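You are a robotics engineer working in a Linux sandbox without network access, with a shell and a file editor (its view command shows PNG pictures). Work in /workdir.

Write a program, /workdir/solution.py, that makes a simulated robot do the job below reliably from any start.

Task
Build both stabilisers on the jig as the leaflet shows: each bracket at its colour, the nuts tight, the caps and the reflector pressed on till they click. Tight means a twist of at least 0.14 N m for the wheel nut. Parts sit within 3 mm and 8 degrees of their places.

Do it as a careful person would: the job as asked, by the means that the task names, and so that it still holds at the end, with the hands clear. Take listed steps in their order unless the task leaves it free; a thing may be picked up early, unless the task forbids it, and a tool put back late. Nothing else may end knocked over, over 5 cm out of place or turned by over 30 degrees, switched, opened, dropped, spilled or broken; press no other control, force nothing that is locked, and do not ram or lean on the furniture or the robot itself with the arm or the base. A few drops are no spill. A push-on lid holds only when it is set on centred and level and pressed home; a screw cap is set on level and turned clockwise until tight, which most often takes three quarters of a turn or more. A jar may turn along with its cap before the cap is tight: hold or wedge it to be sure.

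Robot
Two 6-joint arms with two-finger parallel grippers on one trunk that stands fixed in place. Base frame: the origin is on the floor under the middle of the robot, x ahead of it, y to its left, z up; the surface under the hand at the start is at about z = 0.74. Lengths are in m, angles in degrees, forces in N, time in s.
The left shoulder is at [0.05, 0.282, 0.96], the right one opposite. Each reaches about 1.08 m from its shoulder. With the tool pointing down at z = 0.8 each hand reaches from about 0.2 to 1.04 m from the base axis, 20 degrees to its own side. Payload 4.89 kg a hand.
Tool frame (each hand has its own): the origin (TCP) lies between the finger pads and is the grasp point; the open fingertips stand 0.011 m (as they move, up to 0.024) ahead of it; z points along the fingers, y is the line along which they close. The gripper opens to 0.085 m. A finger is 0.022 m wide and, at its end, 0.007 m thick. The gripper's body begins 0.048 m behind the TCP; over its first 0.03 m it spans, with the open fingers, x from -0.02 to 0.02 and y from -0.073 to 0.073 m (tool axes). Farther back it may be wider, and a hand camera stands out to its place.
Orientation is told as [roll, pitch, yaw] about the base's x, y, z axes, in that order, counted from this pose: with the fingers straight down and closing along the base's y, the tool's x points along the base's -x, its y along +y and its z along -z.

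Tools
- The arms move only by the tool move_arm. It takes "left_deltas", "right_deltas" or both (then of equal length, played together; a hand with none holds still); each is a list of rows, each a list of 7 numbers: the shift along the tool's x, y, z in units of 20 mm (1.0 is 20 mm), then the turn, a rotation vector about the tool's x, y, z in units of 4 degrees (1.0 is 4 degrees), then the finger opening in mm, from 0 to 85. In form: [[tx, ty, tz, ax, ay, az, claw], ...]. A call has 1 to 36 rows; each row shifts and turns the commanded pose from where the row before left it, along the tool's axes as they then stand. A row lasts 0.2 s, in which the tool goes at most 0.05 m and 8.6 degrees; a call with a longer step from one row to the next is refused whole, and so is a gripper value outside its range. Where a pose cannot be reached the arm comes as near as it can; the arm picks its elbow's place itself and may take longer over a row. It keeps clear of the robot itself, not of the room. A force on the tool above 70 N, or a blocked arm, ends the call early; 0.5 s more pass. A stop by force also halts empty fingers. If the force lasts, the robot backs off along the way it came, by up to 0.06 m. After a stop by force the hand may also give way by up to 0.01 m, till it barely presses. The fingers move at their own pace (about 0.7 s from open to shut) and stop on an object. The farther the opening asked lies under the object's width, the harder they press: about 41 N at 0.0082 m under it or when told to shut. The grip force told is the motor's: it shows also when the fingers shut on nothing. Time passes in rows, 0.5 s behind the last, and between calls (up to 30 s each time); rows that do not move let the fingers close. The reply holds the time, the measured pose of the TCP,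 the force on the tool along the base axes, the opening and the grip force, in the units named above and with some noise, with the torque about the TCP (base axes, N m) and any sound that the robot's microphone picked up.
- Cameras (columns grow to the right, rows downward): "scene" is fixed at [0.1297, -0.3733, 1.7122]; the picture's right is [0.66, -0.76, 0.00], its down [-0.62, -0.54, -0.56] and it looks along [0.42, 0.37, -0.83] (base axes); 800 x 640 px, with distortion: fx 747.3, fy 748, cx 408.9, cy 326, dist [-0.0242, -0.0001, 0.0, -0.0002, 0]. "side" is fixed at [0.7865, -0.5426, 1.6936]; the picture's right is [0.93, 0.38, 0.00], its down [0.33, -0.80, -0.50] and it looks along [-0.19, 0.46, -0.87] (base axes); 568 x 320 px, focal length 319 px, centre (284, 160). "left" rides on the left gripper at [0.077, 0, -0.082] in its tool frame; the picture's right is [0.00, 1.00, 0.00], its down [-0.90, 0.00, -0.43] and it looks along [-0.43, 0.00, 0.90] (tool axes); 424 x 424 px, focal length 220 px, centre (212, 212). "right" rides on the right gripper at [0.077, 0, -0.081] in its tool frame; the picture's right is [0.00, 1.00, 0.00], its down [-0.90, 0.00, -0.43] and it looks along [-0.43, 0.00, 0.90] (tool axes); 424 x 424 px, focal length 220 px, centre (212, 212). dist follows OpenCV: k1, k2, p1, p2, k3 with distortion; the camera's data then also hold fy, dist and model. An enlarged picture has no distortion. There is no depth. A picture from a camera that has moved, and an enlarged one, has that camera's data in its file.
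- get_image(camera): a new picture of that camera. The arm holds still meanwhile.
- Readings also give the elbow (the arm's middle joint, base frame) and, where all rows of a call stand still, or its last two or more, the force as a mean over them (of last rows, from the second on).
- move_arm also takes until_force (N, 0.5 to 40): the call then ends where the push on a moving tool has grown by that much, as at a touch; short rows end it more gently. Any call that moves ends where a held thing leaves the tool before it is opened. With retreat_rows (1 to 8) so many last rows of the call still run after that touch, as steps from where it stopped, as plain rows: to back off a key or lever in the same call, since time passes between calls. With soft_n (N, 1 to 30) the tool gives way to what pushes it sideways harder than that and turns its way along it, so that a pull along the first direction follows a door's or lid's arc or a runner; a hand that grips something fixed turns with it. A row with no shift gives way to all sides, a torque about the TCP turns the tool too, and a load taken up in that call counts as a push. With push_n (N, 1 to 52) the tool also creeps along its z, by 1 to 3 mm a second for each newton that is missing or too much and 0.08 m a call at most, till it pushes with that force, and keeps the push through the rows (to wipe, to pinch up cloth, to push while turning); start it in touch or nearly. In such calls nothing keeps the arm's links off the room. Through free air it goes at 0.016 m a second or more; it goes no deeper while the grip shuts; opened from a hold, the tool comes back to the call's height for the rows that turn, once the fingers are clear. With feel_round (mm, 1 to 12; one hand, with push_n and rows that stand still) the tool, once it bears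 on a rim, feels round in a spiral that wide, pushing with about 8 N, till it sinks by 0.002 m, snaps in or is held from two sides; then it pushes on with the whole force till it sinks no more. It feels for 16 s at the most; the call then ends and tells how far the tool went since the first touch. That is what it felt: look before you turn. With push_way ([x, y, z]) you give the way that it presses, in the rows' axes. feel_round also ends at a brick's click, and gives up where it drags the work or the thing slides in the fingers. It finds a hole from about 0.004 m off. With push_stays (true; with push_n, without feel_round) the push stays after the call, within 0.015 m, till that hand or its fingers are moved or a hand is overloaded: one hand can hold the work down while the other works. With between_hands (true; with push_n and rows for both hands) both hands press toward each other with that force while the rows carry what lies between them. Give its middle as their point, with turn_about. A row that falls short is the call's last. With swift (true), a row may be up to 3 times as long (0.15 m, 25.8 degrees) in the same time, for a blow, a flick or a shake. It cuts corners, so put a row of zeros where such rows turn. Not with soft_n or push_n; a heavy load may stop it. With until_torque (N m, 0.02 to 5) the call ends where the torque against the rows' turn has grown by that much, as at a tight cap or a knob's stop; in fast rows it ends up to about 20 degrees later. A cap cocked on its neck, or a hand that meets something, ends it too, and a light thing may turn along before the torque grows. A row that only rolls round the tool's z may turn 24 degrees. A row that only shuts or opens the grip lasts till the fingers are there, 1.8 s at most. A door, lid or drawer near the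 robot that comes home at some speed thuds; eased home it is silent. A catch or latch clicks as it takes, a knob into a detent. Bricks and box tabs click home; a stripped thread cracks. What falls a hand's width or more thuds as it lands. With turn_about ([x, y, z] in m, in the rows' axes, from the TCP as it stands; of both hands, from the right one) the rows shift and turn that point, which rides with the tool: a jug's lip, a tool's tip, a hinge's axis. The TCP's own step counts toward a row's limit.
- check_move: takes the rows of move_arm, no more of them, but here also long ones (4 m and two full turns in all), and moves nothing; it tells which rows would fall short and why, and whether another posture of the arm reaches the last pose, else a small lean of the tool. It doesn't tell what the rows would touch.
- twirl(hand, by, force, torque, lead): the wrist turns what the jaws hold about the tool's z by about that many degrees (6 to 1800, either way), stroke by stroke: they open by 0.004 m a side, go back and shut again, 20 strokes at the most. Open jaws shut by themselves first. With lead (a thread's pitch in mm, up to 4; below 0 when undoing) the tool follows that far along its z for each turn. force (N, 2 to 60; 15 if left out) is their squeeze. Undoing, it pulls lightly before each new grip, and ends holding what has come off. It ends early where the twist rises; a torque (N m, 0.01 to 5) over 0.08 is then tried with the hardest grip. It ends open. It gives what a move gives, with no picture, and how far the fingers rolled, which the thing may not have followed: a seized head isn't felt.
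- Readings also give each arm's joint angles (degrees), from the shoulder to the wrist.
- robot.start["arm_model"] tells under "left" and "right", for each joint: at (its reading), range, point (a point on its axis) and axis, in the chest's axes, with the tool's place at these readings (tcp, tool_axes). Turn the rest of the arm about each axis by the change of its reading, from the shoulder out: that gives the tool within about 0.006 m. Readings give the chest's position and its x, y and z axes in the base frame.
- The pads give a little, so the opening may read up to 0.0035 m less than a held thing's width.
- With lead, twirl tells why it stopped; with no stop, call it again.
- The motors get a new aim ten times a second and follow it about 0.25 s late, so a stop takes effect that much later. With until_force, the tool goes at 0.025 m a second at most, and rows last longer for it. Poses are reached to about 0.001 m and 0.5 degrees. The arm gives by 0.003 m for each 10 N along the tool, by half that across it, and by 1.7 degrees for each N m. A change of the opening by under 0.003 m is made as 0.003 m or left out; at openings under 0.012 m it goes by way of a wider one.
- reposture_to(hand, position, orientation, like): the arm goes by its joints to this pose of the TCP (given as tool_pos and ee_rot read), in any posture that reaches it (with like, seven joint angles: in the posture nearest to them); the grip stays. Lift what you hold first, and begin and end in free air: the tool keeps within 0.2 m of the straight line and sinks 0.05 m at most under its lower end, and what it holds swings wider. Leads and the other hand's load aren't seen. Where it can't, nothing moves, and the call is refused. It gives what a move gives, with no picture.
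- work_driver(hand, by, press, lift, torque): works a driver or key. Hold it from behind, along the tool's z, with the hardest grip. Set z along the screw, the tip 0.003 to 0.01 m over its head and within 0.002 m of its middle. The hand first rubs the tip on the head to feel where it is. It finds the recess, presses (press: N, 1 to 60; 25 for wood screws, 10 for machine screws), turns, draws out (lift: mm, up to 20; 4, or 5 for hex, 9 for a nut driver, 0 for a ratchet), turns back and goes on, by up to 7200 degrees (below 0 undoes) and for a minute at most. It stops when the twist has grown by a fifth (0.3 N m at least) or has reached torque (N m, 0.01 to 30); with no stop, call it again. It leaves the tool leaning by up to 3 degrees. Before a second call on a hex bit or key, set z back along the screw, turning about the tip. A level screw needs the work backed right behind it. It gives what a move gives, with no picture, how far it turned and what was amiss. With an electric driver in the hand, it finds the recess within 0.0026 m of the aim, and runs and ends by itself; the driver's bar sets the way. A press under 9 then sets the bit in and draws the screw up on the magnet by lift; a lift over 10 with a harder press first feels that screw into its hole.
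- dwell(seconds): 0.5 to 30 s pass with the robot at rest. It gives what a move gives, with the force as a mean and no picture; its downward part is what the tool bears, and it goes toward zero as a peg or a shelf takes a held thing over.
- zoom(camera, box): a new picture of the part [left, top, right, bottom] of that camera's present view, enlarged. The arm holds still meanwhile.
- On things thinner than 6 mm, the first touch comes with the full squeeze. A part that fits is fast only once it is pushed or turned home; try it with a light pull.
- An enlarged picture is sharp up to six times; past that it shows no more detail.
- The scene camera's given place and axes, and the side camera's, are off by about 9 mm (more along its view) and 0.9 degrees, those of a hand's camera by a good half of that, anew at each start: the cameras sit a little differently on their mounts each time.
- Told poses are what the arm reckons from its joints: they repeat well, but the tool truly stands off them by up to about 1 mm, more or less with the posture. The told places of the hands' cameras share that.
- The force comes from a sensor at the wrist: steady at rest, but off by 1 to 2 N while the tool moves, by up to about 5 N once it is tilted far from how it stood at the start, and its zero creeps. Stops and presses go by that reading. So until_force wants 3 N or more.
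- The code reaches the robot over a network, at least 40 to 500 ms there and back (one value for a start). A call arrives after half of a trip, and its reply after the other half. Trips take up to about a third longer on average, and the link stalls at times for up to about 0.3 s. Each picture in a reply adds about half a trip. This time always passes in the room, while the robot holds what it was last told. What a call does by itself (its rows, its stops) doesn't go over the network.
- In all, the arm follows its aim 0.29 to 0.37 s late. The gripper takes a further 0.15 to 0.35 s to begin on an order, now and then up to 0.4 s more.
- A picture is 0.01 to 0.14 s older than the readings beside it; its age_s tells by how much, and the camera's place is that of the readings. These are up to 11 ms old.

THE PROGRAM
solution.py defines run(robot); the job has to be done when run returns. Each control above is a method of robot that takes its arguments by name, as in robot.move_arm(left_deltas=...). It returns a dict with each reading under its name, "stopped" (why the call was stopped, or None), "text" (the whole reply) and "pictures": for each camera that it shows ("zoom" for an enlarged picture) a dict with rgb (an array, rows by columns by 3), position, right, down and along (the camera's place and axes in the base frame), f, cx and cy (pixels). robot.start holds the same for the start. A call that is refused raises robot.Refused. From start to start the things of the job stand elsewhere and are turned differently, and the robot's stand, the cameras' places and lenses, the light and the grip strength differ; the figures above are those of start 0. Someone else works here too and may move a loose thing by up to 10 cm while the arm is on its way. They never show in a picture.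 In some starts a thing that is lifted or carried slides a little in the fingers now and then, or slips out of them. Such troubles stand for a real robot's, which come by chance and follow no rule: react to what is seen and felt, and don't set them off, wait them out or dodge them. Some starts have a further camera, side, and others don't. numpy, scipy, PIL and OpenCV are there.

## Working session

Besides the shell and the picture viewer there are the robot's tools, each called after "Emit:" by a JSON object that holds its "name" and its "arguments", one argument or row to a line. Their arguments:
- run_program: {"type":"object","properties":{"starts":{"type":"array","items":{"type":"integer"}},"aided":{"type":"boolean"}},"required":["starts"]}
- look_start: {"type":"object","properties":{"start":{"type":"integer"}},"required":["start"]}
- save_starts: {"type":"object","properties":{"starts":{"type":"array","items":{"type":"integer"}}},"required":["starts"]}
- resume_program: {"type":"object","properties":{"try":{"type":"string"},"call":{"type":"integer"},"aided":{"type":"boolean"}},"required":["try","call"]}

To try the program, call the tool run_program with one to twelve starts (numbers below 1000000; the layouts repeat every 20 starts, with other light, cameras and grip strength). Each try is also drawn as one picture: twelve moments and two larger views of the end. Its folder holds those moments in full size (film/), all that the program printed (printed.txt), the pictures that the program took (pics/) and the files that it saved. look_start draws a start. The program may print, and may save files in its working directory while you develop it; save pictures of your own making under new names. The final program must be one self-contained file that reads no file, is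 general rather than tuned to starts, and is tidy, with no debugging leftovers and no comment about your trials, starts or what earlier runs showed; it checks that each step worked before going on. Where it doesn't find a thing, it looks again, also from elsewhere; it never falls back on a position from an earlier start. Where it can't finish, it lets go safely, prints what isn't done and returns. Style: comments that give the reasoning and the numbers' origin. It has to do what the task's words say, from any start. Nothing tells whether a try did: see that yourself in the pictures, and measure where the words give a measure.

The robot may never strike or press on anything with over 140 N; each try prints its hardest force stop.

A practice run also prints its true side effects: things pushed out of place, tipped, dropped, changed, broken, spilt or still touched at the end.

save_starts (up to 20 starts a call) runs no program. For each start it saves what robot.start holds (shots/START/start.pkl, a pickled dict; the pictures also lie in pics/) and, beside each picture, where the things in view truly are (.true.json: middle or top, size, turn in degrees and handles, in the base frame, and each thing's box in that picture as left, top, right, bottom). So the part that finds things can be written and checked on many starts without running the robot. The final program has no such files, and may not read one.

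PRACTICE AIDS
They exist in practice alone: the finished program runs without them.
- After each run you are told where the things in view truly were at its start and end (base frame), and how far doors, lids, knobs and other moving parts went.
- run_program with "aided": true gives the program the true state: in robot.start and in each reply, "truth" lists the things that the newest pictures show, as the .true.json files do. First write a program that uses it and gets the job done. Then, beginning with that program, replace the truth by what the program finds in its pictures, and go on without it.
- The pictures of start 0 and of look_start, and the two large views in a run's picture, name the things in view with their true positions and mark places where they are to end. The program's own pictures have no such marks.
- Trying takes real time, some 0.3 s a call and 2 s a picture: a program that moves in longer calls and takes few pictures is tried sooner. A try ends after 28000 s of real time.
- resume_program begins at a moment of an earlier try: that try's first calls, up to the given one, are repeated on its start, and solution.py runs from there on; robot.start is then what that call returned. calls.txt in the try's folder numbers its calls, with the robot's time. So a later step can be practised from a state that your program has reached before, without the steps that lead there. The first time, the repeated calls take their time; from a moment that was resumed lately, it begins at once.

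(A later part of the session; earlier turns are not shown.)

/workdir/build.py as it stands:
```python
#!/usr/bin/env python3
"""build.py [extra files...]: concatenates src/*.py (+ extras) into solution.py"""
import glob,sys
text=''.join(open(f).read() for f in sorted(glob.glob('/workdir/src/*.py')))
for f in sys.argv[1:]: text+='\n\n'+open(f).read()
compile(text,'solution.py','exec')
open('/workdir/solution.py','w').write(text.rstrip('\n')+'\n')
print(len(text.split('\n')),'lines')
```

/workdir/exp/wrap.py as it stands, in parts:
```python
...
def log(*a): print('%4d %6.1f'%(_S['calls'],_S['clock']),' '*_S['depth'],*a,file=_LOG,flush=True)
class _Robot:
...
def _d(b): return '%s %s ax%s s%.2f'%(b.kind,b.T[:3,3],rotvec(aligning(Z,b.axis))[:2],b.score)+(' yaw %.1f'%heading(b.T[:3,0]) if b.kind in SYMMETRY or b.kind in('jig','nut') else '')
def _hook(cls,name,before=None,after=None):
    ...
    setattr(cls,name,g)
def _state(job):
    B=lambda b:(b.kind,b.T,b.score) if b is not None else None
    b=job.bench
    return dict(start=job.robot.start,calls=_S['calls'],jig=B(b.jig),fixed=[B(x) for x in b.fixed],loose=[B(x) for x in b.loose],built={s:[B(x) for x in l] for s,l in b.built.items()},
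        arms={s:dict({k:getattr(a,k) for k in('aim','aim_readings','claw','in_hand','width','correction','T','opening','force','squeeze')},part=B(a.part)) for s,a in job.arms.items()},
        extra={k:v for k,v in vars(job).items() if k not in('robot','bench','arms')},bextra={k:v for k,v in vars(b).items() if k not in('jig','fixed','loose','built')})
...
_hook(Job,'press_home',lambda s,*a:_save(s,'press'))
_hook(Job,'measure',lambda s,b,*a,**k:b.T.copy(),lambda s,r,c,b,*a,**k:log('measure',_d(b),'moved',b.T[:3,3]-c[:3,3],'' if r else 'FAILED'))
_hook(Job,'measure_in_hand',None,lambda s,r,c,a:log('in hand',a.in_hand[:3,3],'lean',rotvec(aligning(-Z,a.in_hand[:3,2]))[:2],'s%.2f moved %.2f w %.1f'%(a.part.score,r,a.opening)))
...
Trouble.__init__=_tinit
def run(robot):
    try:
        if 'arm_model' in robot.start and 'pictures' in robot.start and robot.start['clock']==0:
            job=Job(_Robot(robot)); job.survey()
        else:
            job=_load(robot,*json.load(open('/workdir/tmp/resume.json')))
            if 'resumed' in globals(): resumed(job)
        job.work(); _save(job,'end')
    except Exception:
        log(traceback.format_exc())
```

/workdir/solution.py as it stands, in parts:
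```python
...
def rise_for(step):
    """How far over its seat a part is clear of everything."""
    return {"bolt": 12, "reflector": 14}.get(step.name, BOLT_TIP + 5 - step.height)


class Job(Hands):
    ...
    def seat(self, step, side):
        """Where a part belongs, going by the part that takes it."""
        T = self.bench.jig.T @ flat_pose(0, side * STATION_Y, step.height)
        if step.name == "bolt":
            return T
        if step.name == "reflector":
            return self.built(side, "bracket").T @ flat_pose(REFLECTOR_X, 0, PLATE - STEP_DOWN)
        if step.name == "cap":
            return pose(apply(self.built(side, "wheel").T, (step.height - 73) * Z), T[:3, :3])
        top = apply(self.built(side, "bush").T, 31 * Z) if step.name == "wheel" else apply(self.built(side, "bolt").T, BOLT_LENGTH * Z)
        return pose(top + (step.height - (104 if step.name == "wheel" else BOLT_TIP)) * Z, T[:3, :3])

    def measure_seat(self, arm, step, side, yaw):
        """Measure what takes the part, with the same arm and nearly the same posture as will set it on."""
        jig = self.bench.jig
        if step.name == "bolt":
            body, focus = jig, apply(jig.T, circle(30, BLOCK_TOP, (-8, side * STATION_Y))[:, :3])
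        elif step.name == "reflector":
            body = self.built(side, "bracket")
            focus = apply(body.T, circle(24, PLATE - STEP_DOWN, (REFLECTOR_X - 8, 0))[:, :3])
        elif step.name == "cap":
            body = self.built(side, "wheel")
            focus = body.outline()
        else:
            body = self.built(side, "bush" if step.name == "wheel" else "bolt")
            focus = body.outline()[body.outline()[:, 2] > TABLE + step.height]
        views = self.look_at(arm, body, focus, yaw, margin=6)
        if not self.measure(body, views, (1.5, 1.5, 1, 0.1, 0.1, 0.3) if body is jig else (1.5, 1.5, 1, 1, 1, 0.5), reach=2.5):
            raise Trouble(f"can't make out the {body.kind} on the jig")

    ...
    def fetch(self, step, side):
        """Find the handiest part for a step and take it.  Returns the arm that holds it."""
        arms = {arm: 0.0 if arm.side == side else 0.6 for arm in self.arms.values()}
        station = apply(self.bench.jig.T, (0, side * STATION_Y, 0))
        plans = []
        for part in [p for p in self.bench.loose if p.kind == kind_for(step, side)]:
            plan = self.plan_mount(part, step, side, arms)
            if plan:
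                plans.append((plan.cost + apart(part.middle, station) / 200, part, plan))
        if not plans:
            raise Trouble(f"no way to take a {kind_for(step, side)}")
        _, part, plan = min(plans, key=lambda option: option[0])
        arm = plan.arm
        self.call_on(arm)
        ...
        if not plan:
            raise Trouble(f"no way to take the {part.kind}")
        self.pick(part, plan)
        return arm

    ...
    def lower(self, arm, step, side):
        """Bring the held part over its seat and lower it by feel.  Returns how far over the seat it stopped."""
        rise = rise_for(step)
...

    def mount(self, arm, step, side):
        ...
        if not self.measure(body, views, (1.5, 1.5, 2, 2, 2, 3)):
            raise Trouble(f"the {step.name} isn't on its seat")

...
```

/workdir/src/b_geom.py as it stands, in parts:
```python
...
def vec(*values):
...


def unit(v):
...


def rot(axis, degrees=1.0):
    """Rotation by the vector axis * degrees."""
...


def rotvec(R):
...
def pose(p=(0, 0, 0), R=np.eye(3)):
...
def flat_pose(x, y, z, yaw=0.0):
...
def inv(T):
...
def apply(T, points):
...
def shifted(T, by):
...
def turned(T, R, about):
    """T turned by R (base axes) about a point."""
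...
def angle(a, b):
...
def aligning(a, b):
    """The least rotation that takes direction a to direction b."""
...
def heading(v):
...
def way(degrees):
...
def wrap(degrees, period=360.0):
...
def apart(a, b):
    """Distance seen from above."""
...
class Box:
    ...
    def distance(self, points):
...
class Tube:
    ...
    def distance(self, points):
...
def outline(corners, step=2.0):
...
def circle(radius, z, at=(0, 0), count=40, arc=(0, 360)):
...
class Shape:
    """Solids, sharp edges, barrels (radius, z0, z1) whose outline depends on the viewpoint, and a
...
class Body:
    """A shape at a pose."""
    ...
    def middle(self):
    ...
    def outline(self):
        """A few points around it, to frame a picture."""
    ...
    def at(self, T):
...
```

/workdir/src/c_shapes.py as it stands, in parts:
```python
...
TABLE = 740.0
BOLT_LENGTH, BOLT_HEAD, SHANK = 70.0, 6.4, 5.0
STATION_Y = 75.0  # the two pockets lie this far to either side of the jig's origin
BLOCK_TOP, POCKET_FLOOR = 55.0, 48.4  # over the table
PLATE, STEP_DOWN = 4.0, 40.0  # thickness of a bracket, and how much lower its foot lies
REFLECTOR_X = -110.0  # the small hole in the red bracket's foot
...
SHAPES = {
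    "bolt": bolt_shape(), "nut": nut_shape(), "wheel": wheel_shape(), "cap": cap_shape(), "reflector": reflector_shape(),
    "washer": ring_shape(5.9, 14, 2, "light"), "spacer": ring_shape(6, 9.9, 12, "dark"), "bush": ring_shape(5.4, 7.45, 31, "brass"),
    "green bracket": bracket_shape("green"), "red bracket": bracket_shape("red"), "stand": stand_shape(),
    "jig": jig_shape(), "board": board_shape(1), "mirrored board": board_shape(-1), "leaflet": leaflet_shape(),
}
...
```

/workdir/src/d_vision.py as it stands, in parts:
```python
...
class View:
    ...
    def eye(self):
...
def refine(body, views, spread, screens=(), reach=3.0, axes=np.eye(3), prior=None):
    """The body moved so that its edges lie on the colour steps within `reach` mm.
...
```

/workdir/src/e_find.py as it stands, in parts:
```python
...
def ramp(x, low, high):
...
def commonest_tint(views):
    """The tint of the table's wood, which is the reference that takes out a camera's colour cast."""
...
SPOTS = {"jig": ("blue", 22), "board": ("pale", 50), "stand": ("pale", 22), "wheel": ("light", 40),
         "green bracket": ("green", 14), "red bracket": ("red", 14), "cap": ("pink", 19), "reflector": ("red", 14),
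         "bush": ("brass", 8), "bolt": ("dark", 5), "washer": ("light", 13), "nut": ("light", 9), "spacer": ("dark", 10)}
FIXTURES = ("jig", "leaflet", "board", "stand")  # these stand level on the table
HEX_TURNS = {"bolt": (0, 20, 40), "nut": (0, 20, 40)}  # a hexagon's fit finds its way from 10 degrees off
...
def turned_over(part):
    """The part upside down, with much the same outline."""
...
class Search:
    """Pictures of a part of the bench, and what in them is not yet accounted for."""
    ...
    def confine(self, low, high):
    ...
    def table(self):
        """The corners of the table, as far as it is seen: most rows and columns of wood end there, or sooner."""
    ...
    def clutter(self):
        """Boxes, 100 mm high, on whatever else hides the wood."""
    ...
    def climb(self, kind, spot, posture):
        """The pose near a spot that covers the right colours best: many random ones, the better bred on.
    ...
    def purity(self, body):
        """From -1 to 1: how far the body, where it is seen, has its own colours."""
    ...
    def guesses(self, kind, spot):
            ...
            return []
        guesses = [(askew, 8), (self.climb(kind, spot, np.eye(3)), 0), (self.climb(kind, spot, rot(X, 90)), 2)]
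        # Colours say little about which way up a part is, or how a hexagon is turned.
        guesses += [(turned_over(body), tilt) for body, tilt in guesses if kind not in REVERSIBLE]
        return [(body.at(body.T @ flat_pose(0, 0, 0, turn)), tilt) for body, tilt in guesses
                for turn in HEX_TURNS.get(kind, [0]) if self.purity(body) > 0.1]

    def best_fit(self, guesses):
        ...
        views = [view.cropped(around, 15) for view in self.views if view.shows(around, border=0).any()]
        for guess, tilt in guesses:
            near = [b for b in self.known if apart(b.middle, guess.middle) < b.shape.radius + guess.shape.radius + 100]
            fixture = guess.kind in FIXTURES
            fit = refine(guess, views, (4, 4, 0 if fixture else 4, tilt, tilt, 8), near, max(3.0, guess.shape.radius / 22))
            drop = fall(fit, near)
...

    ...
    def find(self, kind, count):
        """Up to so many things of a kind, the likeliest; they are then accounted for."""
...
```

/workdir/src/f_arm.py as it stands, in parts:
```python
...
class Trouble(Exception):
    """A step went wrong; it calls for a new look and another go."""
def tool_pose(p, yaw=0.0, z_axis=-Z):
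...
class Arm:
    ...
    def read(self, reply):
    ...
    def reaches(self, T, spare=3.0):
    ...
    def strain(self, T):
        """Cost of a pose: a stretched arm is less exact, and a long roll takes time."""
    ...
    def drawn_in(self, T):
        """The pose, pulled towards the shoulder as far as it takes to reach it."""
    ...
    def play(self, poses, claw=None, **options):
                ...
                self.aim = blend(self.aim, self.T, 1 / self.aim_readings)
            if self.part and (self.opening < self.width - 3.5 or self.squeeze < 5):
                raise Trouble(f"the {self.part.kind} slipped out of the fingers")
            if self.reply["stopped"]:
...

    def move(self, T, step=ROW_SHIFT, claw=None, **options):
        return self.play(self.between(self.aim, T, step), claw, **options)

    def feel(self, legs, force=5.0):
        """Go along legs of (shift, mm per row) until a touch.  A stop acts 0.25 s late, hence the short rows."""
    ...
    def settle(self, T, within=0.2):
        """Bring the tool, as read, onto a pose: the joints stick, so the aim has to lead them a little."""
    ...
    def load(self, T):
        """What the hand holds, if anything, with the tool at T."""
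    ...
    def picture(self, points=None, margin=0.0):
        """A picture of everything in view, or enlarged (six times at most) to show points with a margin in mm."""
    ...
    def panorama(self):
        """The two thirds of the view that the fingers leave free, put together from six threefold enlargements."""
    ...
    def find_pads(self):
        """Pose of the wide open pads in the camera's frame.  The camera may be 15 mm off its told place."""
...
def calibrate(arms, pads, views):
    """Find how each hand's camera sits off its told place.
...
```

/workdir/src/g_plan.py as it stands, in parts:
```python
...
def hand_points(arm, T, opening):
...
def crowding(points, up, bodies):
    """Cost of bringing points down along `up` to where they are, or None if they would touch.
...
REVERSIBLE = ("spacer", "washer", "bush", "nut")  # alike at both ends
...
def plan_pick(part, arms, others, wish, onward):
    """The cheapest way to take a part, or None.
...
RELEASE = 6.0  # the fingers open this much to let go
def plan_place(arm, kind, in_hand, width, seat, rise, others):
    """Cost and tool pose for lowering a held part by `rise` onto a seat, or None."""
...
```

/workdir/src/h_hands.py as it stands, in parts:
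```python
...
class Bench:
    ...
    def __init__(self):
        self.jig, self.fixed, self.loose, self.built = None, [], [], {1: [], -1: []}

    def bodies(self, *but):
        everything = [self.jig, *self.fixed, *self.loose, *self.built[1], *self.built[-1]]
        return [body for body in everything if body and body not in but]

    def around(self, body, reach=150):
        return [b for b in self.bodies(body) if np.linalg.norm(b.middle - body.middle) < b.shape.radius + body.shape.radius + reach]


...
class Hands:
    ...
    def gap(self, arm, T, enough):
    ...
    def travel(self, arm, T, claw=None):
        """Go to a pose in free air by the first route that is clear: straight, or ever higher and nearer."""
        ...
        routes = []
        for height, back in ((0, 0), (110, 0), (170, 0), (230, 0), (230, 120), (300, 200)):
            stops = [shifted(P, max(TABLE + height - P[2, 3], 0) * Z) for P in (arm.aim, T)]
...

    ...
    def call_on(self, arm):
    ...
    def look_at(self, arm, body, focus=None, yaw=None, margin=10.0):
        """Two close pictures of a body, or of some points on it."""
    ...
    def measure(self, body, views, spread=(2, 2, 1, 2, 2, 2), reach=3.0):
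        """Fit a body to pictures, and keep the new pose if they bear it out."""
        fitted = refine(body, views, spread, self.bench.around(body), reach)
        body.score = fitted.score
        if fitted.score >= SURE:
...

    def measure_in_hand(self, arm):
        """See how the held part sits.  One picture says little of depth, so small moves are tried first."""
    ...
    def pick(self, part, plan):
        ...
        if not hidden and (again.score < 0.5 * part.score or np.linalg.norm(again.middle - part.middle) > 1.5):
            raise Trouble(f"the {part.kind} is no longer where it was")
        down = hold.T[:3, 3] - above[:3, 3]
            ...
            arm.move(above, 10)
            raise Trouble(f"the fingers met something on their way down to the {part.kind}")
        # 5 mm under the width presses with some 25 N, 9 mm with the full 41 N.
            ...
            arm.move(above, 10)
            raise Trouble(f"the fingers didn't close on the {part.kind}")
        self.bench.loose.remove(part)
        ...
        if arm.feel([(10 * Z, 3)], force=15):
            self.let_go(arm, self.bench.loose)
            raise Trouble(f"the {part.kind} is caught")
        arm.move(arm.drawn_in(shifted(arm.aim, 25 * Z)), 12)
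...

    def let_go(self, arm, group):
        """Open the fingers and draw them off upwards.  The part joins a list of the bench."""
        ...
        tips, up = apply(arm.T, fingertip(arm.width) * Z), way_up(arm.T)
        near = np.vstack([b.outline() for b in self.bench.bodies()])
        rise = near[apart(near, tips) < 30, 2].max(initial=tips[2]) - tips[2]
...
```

```bash
cd /workdir && python3 - <<'E'
p='src/e_find.py'; s=open(p).read()
s=s.replace('''        guesses = [(askew, 8), (self.climb(kind, spot, np.eye(3)), 0), (self.climb(kind, spot, rot(X, 90)), 2)]
        # Colours say little about which way up a part is, or how a hexagon is turned.
        guesses += [(turned_over(body), tilt) for body, tilt in guesses if kind not in REVERSIBLE]
        return [(body.at(body.T @ flat_pose(0, 0, 0, turn)), tilt) for body, tilt in guesses
                for turn in HEX_TURNS.get(kind, [0]) if self.purity(body) > 0.1]
''','''        upright = self.climb(kind, spot, np.eye(3))
        guesses = [(upright, 0), (askew, 8), (self.climb(kind, spot, rot(X, 90)), 2)]
        # Colours say little about which way up a part is, how a squat one leans, or how a hexagon is turned.
        guesses += [(turned_over(body), tilt) for body, tilt in guesses if kind not in REVERSIBLE]
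        guesses += [(upright.at(turned(upright.T, rot(way(a), 22), upright.middle)), 8) for a in range(0, 360, 60)]
        return [(body.at(body.T @ flat_pose(0, 0, 0, turn)), tilt) for body, tilt in guesses
                for turn in HEX_TURNS.get(kind, [0]) if self.purity(body) > 0.1]
''')
s=s.replace('''        for guess, tilt in guesses:
            near =''','''        for guess, tilt in guesses:
            if fits and fits[-1][0] > 0.75:
                break
            near =''')
open(p,'w').write(s)
E
cat > src/i_look.py <<'E'

# ------------------------------------------------------------------------------------ looking for things

# What there is to find, in the order of the search: each find explains what it hides of the later ones.
STOCK = {"jig": 1, "wheel": 2, "leaflet": 2, "board": 2, "green bracket": 1, "red bracket": 1, "stand": 2, "cap": 2,
         "reflector": 1, "bush": 2, "bolt": 2, "washer": 4, "nut": 2, "spacer": 2}
LOOKOUT = TABLE + 310  # the fingers then pass 35 mm over a leaflet
# Rows of panoramas as x and the tool's forward lean, with the distances to the arm's side.  The first
# sweep covers all within easy reach; the others look from in between and from further out.
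SWEEPS = [([(720, 15), (490, 0)], (500, 300, 100)), ([(780, 25), (610, 0), (390, -5)], (600, 400, 200, 0)),
          ([(680, -12), (520, 25)], (450, 250, 50))]


class Lookout(Hands):
    def sweep(self, rows, columns):
        views = []
        for side, arm in self.arms.items():
            self.call_on(arm)
            for number, (x, lean) in enumerate(rows):
                for y in columns[::-1 if number % 2 else 1]:
                    T = arm.drawn_in(tool_pose((x, side * y, LOOKOUT), 0, rot(Y, -lean) @ -Z))
                    if self.gap(arm, T, 25) >= 25:
                        self.travel(arm, T, claw=85)
                        views.append(arm.panorama())
        return views

    def get_ready(self):
        """Calibrate both cameras on a first sweep, and return its pictures."""
        arms = list(self.arms.values())
        for arm in arms:
            arm.move(shifted(arm.aim, max(LOOKOUT - arm.aim[2, 3], 0) * Z), claw=85)
        pads = [arm.find_pads() for arm in arms]
        views = self.sweep(*SWEEPS[0])
        for arm in arms:
            arm.wood = commonest_tint([view for view in views if view.arm is arm])
        calibrate(arms, pads, views)
        return views

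    def take_stock(self, views):
        """Put all that the pictures show on the bench.  Returns the kinds that are short."""
        bench, short = self.bench, []
        settled = [bench.jig, *bench.built[1], *bench.built[-1]] if bench.built[1] else []
        search = Search(views, (150, -1000), (1400, 1000), settled)
        bench.table = search.table()
        search.confine(*bench.table)
        for kind, count in STOCK.items():
            count -= sum(body.kind == kind for body in settled)
            if count and len(search.find(kind, count)) < count and kind not in ("stand", "board"):
                short.append(kind)
        found = [body for body in search.known if body not in settled]
        bench.jig = next((body for body in search.known if body.kind == "jig"), None)
        bench.fixed = [body for body in found if body.kind in FIXTURES and body is not bench.jig]
        bench.loose, bench.lost = [body for body in found if body.kind not in FIXTURES], []
        wall = Body("wall", pose((bench.table[1][0], 0, TABLE)), Shape([Box((0, 100), (-1500, 1500), (0, 1500))]))
        bench.clutter = [wall, *search.clutter()]
        return short

    def survey(self):
        """Find everything, looking again from elsewhere while something is missing."""
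        views = []
        for rows, columns in SWEEPS:
            views += self.get_ready() if self.arms[1].wood is None else self.sweep(rows, columns)
            if not self.take_stock(views):
                return

    def find_again(self):
        """Look for a lost part around where it was last, and failing that everywhere."""
        part = self.bench.lost[-1]
        centre, views = vec(*part.middle[:2], TABLE + 20), []
        arm = min(self.arms.values(), key=lambda arm: apart(arm.shoulder, centre) + 100 * (apart(arm.T[:3, 3], centre) > 200))
        self.call_on(arm)
        area = centre + circle(135, 0)[:, :3]  # someone may have moved it by 100 mm
        for direction in (60, 120, 180, 240, 300):
            place = centre + 110 * way(direction) + (LOOKOUT - centre[2]) * Z
            T = arm.drawn_in(tool_pose(place, 0, unit(centre - place)))
            if self.gap(arm, T, 25) >= 25:
                self.travel(arm, T, claw=85)
                views.append(arm.picture(area))
        found = views and Search(views, area.min(axis=0), area.max(axis=0), self.bench.around(part, 400)).find(part.kind, 1)
        if found:
            self.bench.lost.pop()
            self.bench.loose += found
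        else:
            self.survey()
E
python3 - <<'E'
p='/workdir/src/h_hands.py'; s=open(p).read()
s=s.replace('''        self.jig, self.fixed, self.loose, self.built = None, [], [], {1: [], -1: []}

    def bodies(self, *but):
        everything = [self.jig, *self.fixed, *self.loose, *self.built[1], *self.built[-1]]
        return [body for body in everything if body and body not in but]

    def around(self, body, reach=150):
        return [b for b in self.bodies(body) if np.linalg.norm(b.middle - body.middle) < b.shape.radius + body.shape.radius + reach]
''','''        self.table, self.jig, self.fixed, self.clutter = None, None, [], []
        self.loose, self.lost, self.built = [], [], {1: [], -1: []}

    def bodies(self, *but):
        everything = [self.jig, *self.fixed, *self.clutter, *self.loose, *self.built[1], *self.built[-1]]
        return [body for body in everything if body and body not in but]

    def around(self, body, reach=150):
        """The things near one whose shapes are known."""
        return [b for b in self.bodies(body, *self.clutter)
                if np.linalg.norm(b.middle - body.middle) < b.shape.radius + body.shape.radius + reach]

    def lose(self, part, why):
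        """The Trouble to raise when a part has to be looked for again."""
        for group in (self.loose, *self.built.values()):
            group[:] = [body for body in group if body is not part]
        self.lost.append(part)
        return Trouble(f"the {part.kind} {why}")
''')
s=s.replace("((0, 0), (110, 0), (170, 0), (230, 0), (230, 120), (300, 200))","((0, 0), (80, 0), (115, 0), (150, 0), (190, 0), (230, 0), (230, 120), (300, 200))")
s=s.replace('''        fitted = refine(body, views, spread, self.bench.around(body), reach)
''','''        guesses = [body.at(body.T @ flat_pose(0, 0, 0, turn)) for turn in HEX_TURNS.get(body.kind, [0]) if not turn or spread[5] > 1]
        fitted = max((refine(guess, views, spread, self.bench.around(body), reach) for guess in guesses), key=lambda fit: fit.score)
''')
s=s.replace('''raise Trouble(f"the {part.kind} is no longer where it was")''','''raise self.bench.lose(part, "is no longer where it was")''')
s=s.replace('''raise Trouble(f"the fingers met something on their way down to the {part.kind}")''','''raise self.bench.lose(part, "or something beside it was in the fingers' way")''')
s=s.replace('''raise Trouble(f"the fingers didn't close on the {part.kind}")''','''raise self.bench.lose(part, "didn't come between the fingers")''')
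s=s.replace('''            self.let_go(arm, self.bench.loose)
''','''            self.let_go(arm, self.bench.lost)
''')
s=s.replace("np.vstack([b.outline() for b in self.bench.bodies()])","np.vstack([b.outline() for b in (body, *self.bench.around(body))])")
open(p,'w').write(s)
p='/workdir/src/g_plan.py'; s=open(p).read()
s+='''

def plan_rest(arm, kind, in_hand, width, spot, others):
    """Cost and tool pose for setting a held part down at a spot, as nearly upright as the hand can lean; or None."""
    options, shape = [], SHAPES[kind]
    posture = rot(Y, 19) if "bracket" in kind else np.eye(3)  # off its stand a bracket rests on heel and nose
    for yaw in range(0, 360, 30):
        R = rot(Z, yaw) @ posture @ in_hand[:3, :3].T
        lean, back = angle(R[:, 2], -Z), rotvec(aligning(R[:, 2], -Z))
        for left in sorted({max(lean - allowed, 0) for allowed in (55, 45, 37, 28, 15, 0)}):
            part = Body(kind, pose(R=rot(unit(back), left) @ R) @ in_hand, shape)
            lowest = apply(part.T, shape.skin)[:, 2].min()
            T = shifted(part.T, vec(*(spot - part.middle)[:2], TABLE - lowest)) @ inv(in_hand)
            options.append((left / 8 + arm.strain(T), T))
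    for cost, T in sorted(options, key=lambda option: option[0]):
        if arm.reaches(T) and arm.reaches(shifted(T, 30 * Z), 0):
            if crowding(hand_points(arm, shifted(T, 0.5 * Z), width + RELEASE), Z, others) is not None:
                return cost, T
    return None
'''
open(p,'w').write(s)
E
cat > src/j_job.py <<'E'


# ------------------------------------------------------------------------------------ the job

# The leaflet's steps 2 to 11 (step 1 shows the jig), each first on the left side (1), then on the right,
# with the height over the table at which the part comes to rest.
Step = namedtuple("Step", "kind side height")
STEPS = [Step(kind.replace("bracket", f"{colour} bracket"), side, height)
         for kind, height in [("bolt", POCKET_FLOOR), ("bracket", BLOCK_TOP), ("spacer", 59), ("washer", 71), ("bush", 73),
                              ("wheel", 73), ("washer", 104), ("nut", 106), ("cap", 95)]
         for side, colour in [(1, "green"), (-1, "red")]] + [Step("reflector", -1, BLOCK_TOP + PLATE - STEP_DOWN)]
BOLT_TIP = POCKET_FLOOR + BOLT_LENGTH


def rise_for(step):
    """How far over its seat a part is clear of everything."""
    return {"bolt": 12, "reflector": 14}.get(step.kind, BOLT_TIP + 5 - step.height)


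class Job(Lookout):
    def to_do(self):
        return STEPS[sum(map(len, self.bench.built.values())):]

    def built(self, side, kind):
        return next(body for body in reversed(self.bench.built[side]) if kind in body.kind)

    def nominal_seat(self, step):
        return self.bench.jig.T @ flat_pose(REFLECTOR_X * (step.kind == "reflector"), step.side * STATION_Y, step.height)

    def seat(self, step):
        """Where a part belongs, going by the part that takes it."""
        T = self.nominal_seat(step)
        if step.kind == "bolt":
            return T
        if step.kind == "reflector":
            return self.built(step.side, "bracket").T @ flat_pose(REFLECTOR_X, 0, PLATE - STEP_DOWN)
        kind, top = {"cap": ("wheel", 30), "wheel": ("bush", 31)}.get(step.kind, ("bolt", BOLT_LENGTH))
        below = next(s.height for s in STEPS if s.kind == kind)
        return pose(apply(self.built(step.side, kind).T, top * Z) + (step.height - below - top) * Z, T[:3, :3])

    def measure_seat(self, arm, step, yaw):
        """Measure what takes the part, with the same arm and nearly the same posture as will set it on."""
        jig = self.bench.jig
        if step.kind == "bolt":
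            body, focus = jig, apply(jig.T, circle(30, BLOCK_TOP, (-8, step.side * STATION_Y))[:, :3])
        elif step.kind == "reflector":
            body = self.built(step.side, "bracket")
            focus = apply(body.T, circle(24, PLATE - STEP_DOWN, (REFLECTOR_X - 8, 0))[:, :3])
        elif step.kind == "cap":
            body = self.built(step.side, "wheel")
            focus = body.outline()
        else:
            body = self.built(step.side, "bush" if step.kind == "wheel" else "bolt")
            focus = body.outline()[body.outline()[:, 2] > TABLE + step.height]
        views = self.look_at(arm, body, focus, yaw, margin=6)
        if not self.measure(body, views, (1.5, 1.5, 1, 0.1, 0.1, 0.3) if body is jig else (1.5, 1.5, 1, 1, 1, 0.5), reach=2.5):
            raise Trouble(f"can't make out the {body.kind} on the jig")

    # Putting parts aside

    def bare_spots(self, part):
        """Places on the table with room around them for a part, the handiest first."""
        (low, high), jig = self.bench.table, self.bench.jig
        grid = np.array([(x, y, TABLE + 5) for x in np.arange(low[0] + 60, high[0], 20) for y in np.arange(low[1] + 100, high[1] - 100, 20)])
        grid = grid[apart(grid, jig.middle) < 450]
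        things = self.bench.bodies(part) + [Body(step.kind, self.nominal_seat(step)) for step in STEPS if step.kind == "wheel"]
        room = np.min([body.distance(grid + height * Z) for body in things for height in (0, 40, 75)], axis=0) - part.shape.radius
        stretch = sum(ramp(apart(grid, arm.shoulder), 780, 900) for arm in self.arms.values())
        cost = 4 * ramp(room, 70, 20) + (apart(grid, part.middle) + apart(grid, jig.middle)) / 300 + 2 * stretch
        spots = []
        for spot in grid[np.argsort(cost)][np.sort(cost) < 20][room[np.argsort(cost)] > 20]:
            if len(spots) < 3 and all(apart(spot, other) > 70 for other in spots):
                spots.append(spot)
        return spots

    def plan_aside(self, part, arms):
        spots, others = self.bare_spots(part), self.bench.bodies(part)

        def wish(in_hand):
            return max(angle(in_hand[:3, 2], -Z) - 55, 0) / 8

        def onward(arm, in_hand, width):
            rests = (plan_rest(arm, part.kind, in_hand, width, spot, others) for spot in spots)
            return next((rest[0] - wish(in_hand) for rest in rests if rest), None)

        return plan_pick(part, arms, others, wish, onward)

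    def set_down(self, arm):
        """Stand the held part on a bare spot.  It may tip as it is let go, so it is then looked for."""
        rests = (plan_rest(arm, arm.part.kind, arm.in_hand, arm.width, spot, self.bench.bodies()) for spot in self.bare_spots(arm.load(arm.T)[0]))
        rest = next((rest[1] for rest in rests if rest), None)
        if rest is None:
            raise Trouble(f"no room to set the {arm.part.kind} down")
        self.travel(arm, shifted(rest, 30 * Z))
        arm.feel([(-26 * Z, 4), (-8 * Z, 1.2)], force=4)
        self.let_go(arm, self.bench.lost)

    def in_the_way(self, step, part):
        """Another loose part that lies where this one goes, or that the fingers couldn't get at once it is there."""
        placed = Body(step.kind, self.nominal_seat(step)).outline()
        return next((other for other in self.bench.loose
                     if other is not part and apart(other.outline()[:, None], placed).min() < 16), None)

    def put_aside(self, part):
        """Take a part to a bare spot, or else first its nearest loose neighbour."""
        neighbours = sorted(self.bench.loose, key=lambda other: other.distance(part.outline()).min() - 99 * (other is part))
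        for other in neighbours[:3]:
            plan = self.plan_aside(other, dict.fromkeys(self.arms.values(), 0.0))
            if plan and other.distance(part.outline()).min() < 60:
                self.take(other, plan, self.plan_aside)
                return self.set_down(plan.arm)
        raise self.bench.lose(part, "can't be got at")

    # Mounting

    def plan_mount(self, step, part, arms, others=None):
        seat, others = self.seat(step), others or self.bench.bodies(part)

        def wish(in_hand):
            lean = angle(in_hand[:3, 2], -Z)
            if step.kind == "nut" and (lean > 3 or abs(in_hand[0, 3]) > 1):  # the wrist turns it about the tool's axis
                return None
            return lean / 12 if lean < 35 else None

        def onward(arm, in_hand, width):
            placed = plan_place(arm, part.kind, in_hand, width, seat, rise_for(step), others)
            return placed and placed[0]

        return plan_pick(part, arms, others, wish, onward)

    def take(self, part, plan, planner):
        """Look closely at a part, plan again with what that shows, and pick it up."""
        self.call_on(plan.arm)
        views = self.look_at(plan.arm, part, yaw=heading(plan.hold.T[:3, 1]) - 90)
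        if not self.measure(part, views, (3, 3, 2, 4, 4, 6), reach=4.0):
            raise self.bench.lose(part, "is no longer where it was")
        plan = planner(part, {plan.arm: 0.0})
        if not plan:
            raise Trouble(f"no way to take the {part.kind}")
        self.pick(part, plan)

    def advance(self, step):
        """Mount the handiest part for a step, or else do what has to come first."""
        arms = {arm: 0.0 if arm.side == step.side else 0.6 for arm in self.arms.values()}
        parts = sorted((p for p in self.bench.loose if p.kind == step.kind), key=lambda p: apart(p.middle, self.seat(step)[:3, 3]))
        if not parts:
            self.survey()
            raise Trouble(f"a {step.kind} is missing")
        plans = [(plan.cost + apart(part.middle, self.seat(step)[:3, 3]) / 200, part, plan)
                 for part in parts for plan in [self.plan_mount(step, part, arms)] if plan]
        _, part, plan = min(plans, key=lambda option: option[0], default=(0, parts[0], None))
        blocker = self.in_the_way(step, part)
        if blocker or not plan:
            return self.put_aside(blocker or part)
        self.call_on(plan.arm)
        seated = self.tool_at_seat(step, plan.arm, inv(plan.hold.T) @ plan.part.T, plan.hold.width, part)
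        self.measure_seat(plan.arm, step, heading(seated[:3, 1]) - 90)
        self.take(part, plan, functools.partial(self.plan_mount, step))
        self.mount(plan.arm, step)

    def tool_at_seat(self, step, arm, in_hand, width, *but):
        placed = plan_place(arm, step.kind, in_hand, width, self.seat(step), rise_for(step), self.bench.bodies(*but))
        if not placed:
            raise Trouble(f"the {step.kind} sits too askew in the fingers")
        return placed[1]

    def lower(self, arm, step):
        """Bring the held part over its seat and lower it by feel.  Returns how far over the seat it stopped."""
        rise = rise_for(step)
        for _ in range(3):
            self.travel(arm, arm.drawn_in(shifted(self.tool_at_seat(step, arm, arm.in_hand, arm.width), (rise + 7) * Z)))
            if self.measure_in_hand(arm) < 1.5:
                break
        seated = self.tool_at_seat(step, arm, arm.in_hand, arm.width)
        # The narrow place: the bush's top for the wheel, 5 mm under the clear height for all else.
        narrow = 31 if step.kind == "wheel" else rise - 5
        arm.move(shifted(seated, rise * Z), 4)
        if arm.feel([((narrow + 3 - rise) * Z, 3)]):
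            return arm.T[2, 3] - seated[2, 3]
        arm.settle(shifted(seated, (narrow + 3) * Z))
        height = arm.T[2, 3] - seated[2, 3]
        arm.feel([(-7 * Z, 1.2), (-max(height - 10, 0) * Z, 4), (-5 * Z, 1)])
        return arm.T[2, 3] - seated[2, 3]

    def mount(self, arm, step):
        for _ in range(3):
            short = self.lower(arm, step)
            if short < {"washer": 4, "nut": 14, "cap": 10, "reflector": 6}.get(step.kind, 1.5):
                break
            arm.feel([((rise_for(step) + 5 - short) * Z, 5)], force=15)
        else:
            raise Trouble(f"the {step.kind} won't go on")
        if step.kind == "nut":
            self.screw_on(arm)
        seat = self.seat(step)
        body = self.let_go(arm, self.bench.built[step.side])
        body.T = pose(seat[:3, 3], aligning(body.axis, Z) @ body.T[:3, :3])
        if step.kind in ("cap", "reflector"):
            self.press_home(arm, body)
        views = self.look_at(arm, body, yaw=heading(arm.T[:3, 1]) - 90)
        if not self.measure(body, views, (1.5, 1.5, 2, 2, 2, 3)):
            raise self.bench.lose(body, "isn't on its seat")

    def screw_on(self, arm):
        raise SystemExit

    def press_home(self, arm, body):
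        raise SystemExit

    def next_move(self):
        holder = next((arm for arm in self.arms.values() if arm.part), None)
        if holder and holder.dropped():
            self.let_go(holder, self.bench.lost)
        elif holder:
            self.set_down(holder)
        elif not self.bench.jig:
            self.survey()
        elif self.bench.lost:
            self.find_again()
        else:
            self.advance(self.to_do()[0])

    def work(self):
        moves = 0
        while self.to_do() and moves < 14:
            left = len(self.to_do())
            try:
                self.next_move()
            except Trouble as trouble:
                print(f"Setback: {trouble}.")
            moves = 0 if len(self.to_do()) < left else moves + 1


def run(robot):
    Job(robot).work()
E
python3 - <<'E'
p='/workdir/src/f_arm.py'; s=open(p).read()
s=s.replace('''            if self.part and (self.opening < self.width - 3.5 or self.squeeze < 5):
''','''            if self.part and self.dropped():
''')
s=s.replace('''    def move(self, T, step''','''    def dropped(self):
        return self.opening < self.width - 3.5 or self.squeeze < 5

    def move(self, T, step''')
open(p,'w').write(s)
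p='/workdir/exp/wrap.py'; s=open(p).read()
i=s.index('def _state(job)'); j=s.index("_hook(Job,'measure',")
s=s[:i]+'''def _B(b):
    if b is None: return None
    sh=[k for k,v in SHAPES.items() if v is b.shape]
    return (b.kind,b.T,b.score,sh[0] if sh else (b.shape.middle,b.shape.extent))
def _U(t):
    if t is None: return None
    b=Body(t[0],t[1],SHAPES[t[3]] if isinstance(t[3],str) else Shape([Box(*np.array([t[3][0]-t[3][1]/2,t[3][0]+t[3][1]/2]).T)])); b.score=t[2]; return b
_G=('fixed','loose','lost','clutter')
def _state(job):
    b=job.bench
    return dict(start=job.robot.start,calls=_S['calls'],jig=_B(b.jig),**{g:[_B(x) for x in getattr(b,g)] for g in _G},built={s:[_B(x) for x in l] for s,l in b.built.items()},
        arms={s:dict({k:v for k,v in vars(a).items() if k not in('robot','lens','reply','part')},part=_B(a.part)) for s,a in job.arms.items()},
        extra={k:v for k,v in vars(job).items() if k not in('robot','bench','arms')},bextra={k:v for k,v in vars(b).items() if k not in('jig','built')+_G})
def _save(job,tag):
    st=_state(job)
    if not os.path.exists('start.pkl'): pickle.dump(st['start'],open('start.pkl','wb'))
    st.pop('start'); pickle.dump(st,open('cp_%d.pkl'%_S['calls'],'wb')); log('== %s  [cp %d] cpu %.0f real %.0f'%(tag,_S['calls'],time.process_time(),time.time()-_S['t0']))
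def _load(robot,folder,calls):
    st=pickle.load(open('%s/cp_%d.pkl'%(folder,calls),'rb')); job=Job(_Robot(robot,pickle.load(open(folder+'/start.pkl','rb')))); _S['calls']=calls
    b=job.bench; b.jig=_U(st['jig']); b.built={s:[_U(x) for x in l] for s,l in st['built'].items()}
    for g in _G: setattr(b,g,[_U(x) for x in st[g]])
    for s,a in job.arms.items(): vars(a).update(st['arms'][s]); a.part=_U(a.part)
    vars(job).update(st['extra']); vars(b).update(st['bextra'])
    return job
_hook(Job,'next_move',lambda s:_save(s,'move: %s %d'%s.to_do()[0][:2]+' lost %s'%[b.kind for b in s.bench.lost]*bool(s.bench.lost)))
_hook(Job,'mount',lambda s,arm,step:_save(s,'mount %s'%arm.name))
_hook(Job,'screw_on',lambda s,*a:_save(s,'screw'))
_hook(Job,'press_home',lambda s,*a:_save(s,'press'))
_hook(Job,'put_aside',lambda s,p:log('put aside',_d(p)))
_hook(Job,'set_down',lambda s,a:log('set down',a.part.kind))
_hook(Job,'take_stock',None,lambda s,r,c,v:log('stock: short',r,'weak',[_d(b) for b in s.bench.loose if b.score<.45]))
_hook(Job,'find_again',lambda s:log('find again',_d(s.bench.lost[-1])),lambda s,r,c:log('found',_d(s.bench.loose[-1])))
'''+s[j:]
i=s.index('def run(robot)')
s=s[:i]+'''def run(robot):
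    try:
        if 'arm_model' in robot.start and 'pictures' in robot.start and robot.start['clock']==0:
            job=Job(_Robot(robot))
        else:
            job=_load(robot,*json.load(open('/workdir/tmp/resume.json')))
            if 'resumed' in globals(): resumed(job)
        job.work(); _save(job,'end, to do %d'%len(job.to_do()))
    except BaseException:
        log(traceback.format_exc())
'''
open(p,'w').write(s)
E
python3 build.py exp/wrap.py
```

```text
1953 lines
```

Emit:
{"name": "run_program", "arguments": {
  "starts": [4,9]
}}

```text
start 4: the program ran to its end; ended at 860 s after 710 calls; force stops 0; side effects: none; picture: runs/015_start4/film.png
truly, at the start (base frame, m): wheel bolt middle [0.542, 0.249, 0.785], turned -82.0 degrees; green-banded bracket middle [0.678, 0.284, 0.77], turned -175.0 degrees; thick spacer middle [0.784, 0.245, 0.746], turned -12.0 degrees; wheel washer middle [0.529, 0.348, 0.759], turned -82.0 degrees; brass bush middle [0.509, 0.116, 0.755], turned 49.0 degrees; stabiliser wheel middle [0.839, 0.385, 0.755], turned 14.0 degrees; wheel washer middle [0.491, 0.242, 0.759], turned -82.0 degrees; wheel bolt middle [0.611, -0.125, 0.785], turned -97.0 degrees; red-banded bracket middle [0.689, -0.174, 0.77], turned 3.0 degrees; thick spacer middle [0.521, -0.054, 0.746], turned 139.0 degrees; wheel washer middle [0.599, -0.225, 0.759], turned -97.0 degrees; brass bush middle [0.736, -0.314, 0.755], turned -35.0 degrees; stabiliser wheel middle [0.85, -0.3, 0.755], turned -48.0 degrees; wheel washer middle [0.56, -0.119, 0.759], turned -97.0 degrees; wheel nut middle [0.484, 0.291, 0.763], turned -82.0 degrees; hub cap middle [0.58, 0.455, 0.754], turned -99.0 degrees
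truly, at the end (base frame, m): wheel bolt middle [0.745, -0.035, 0.824], turned -91.0 degrees; green-banded bracket middle [0.675, 0.115, 0.778], turned -90.0 degrees; thick spacer middle [0.746, 0.115, 0.806], turned -18.0 degrees; wheel washer middle [0.529, 0.348, 0.759], turned -82.0 degrees; brass bush middle [0.746, 0.115, 0.829], turned 54.0 degrees; stabiliser wheel middle [0.839, 0.385, 0.755], turned 14.0 degrees; wheel washer middle [0.746, 0.115, 0.813], turned -90.0 degrees; wheel bolt middle [0.746, 0.115, 0.824], turned -89.0 degrees; red-banded bracket middle [0.674, -0.035, 0.778], turned -90.0 degrees; thick spacer middle [0.745, -0.035, 0.806], turned 120.0 degrees; wheel washer middle [0.599, -0.225, 0.759], turned -97.0 degrees; brass bush middle [0.744, -0.035, 0.829], turned -25.0 degrees; stabiliser wheel middle [0.85, -0.3, 0.755], turned -48.0 degrees; wheel washer middle [0.744, -0.035, 0.813], turned -105.0 degrees; wheel nut middle [0.484, 0.291, 0.763], turned -82.0 degrees; hub cap middle [0.58, 0.455, 0.754], turned -99.0 degrees
Setback: can't make out the bolt in the fingers.
Setback: the bush or something beside it was in the fingers' way.
Setback: the bush or something beside it was in the fingers' way.
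Setback: the bush or something beside it was in the fingers' way.
Setback: the bush or something beside it was in the fingers' way.
Setback: the wheel or something beside it was in the fingers' way.
Setback: the wheel or something beside it was in the fingers' way.
Setback: the wheel or something beside it was in the fingers' way.
Setback: the wheel or something beside it was in the fingers' way.
Setback: the wheel or something beside it was in the fingers' way.
Setback: the wheel or something beside it was in the fingers' way.
Setback: the wheel or something beside it was in the fingers' way.

start 9: the program ran to its end; ended at 827 s after 617 calls; force stops 0; side effects: sb nut1 is still touched; picture: runs/015_start9/film.png
truly, at the start (base frame, m): wheel bolt middle [0.459, 0.175, 0.785], turned -108.0 degrees; green-banded bracket middle [0.695, 0.288, 0.77], turned -172.0 degrees; thick spacer middle [0.463, 0.038, 0.746], turned -6.0 degrees; wheel washer middle [0.49, 0.27, 0.759], turned -108.0 degrees; brass bush middle [0.584, 0.197, 0.755], turned 96.0 degrees; stabiliser wheel middle [0.84, 0.341, 0.755], turned -117.0 degrees; wheel washer middle [0.409, 0.191, 0.759], turned -108.0 degrees; wheel bolt middle [0.624, -0.175, 0.785], turned -91.0 degrees; red-banded bracket middle [0.734, -0.227, 0.77], turned 17.0 degrees; thick spacer middle [0.686, -0.001, 0.754], turned 85.0 degrees; wheel washer middle [0.623, -0.275, 0.759], turned -91.0 degrees; brass bush middle [0.426, -0.23, 0.755], turned -54.0 degrees; stabiliser wheel middle [0.88, -0.341, 0.755], turned 67.0 degrees; wheel washer middle [0.572, -0.174, 0.759], turned -91.0 degrees; wheel nut middle [0.425, 0.239, 0.763], turned -108.0 degrees; hub cap middle [0.439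, 0.316, 0.764], turned 65.0 degrees
truly, at the end (base frame, m): wheel bolt middle [0.744, 0.115, 0.824], turned -87.0 degrees; green-banded bracket middle [0.674, 0.115, 0.778], turned -90.0 degrees; thick spacer middle [0.745, 0.115, 0.806], turned 3.0 degrees; wheel washer middle [0.744, 0.116, 0.813], turned -121.0 degrees; brass bush middle [0.744, 0.116, 0.829], turned 90.0 degrees; stabiliser wheel middle [0.745, 0.116, 0.829], turned -143.0 degrees; wheel washer middle [0.744, 0.116, 0.846], turned -105.0 degrees; wheel bolt middle [0.745, -0.035, 0.824], turned -90.0 degrees; red-banded bracket middle [0.674, -0.035, 0.778], turned -90.0 degrees; thick spacer middle [0.745, -0.036, 0.806], turned 65.0 degrees; wheel washer middle [0.745, -0.036, 0.846], turned -75.0 degrees; brass bush middle [0.744, -0.035, 0.829], turned -49.0 degrees; stabiliser wheel middle [0.744, -0.036, 0.829], turned 91.0 degrees; wheel washer middle [0.745, -0.035, 0.813], turned -89.0 degrees; wheel nut middle [0.744, 0.116, 0.861], turned -105.0 degrees; hub cap middle [0.44, 0.316, 0.764], turned 65.0 degrees
Setback: the bolt won't go on.
```

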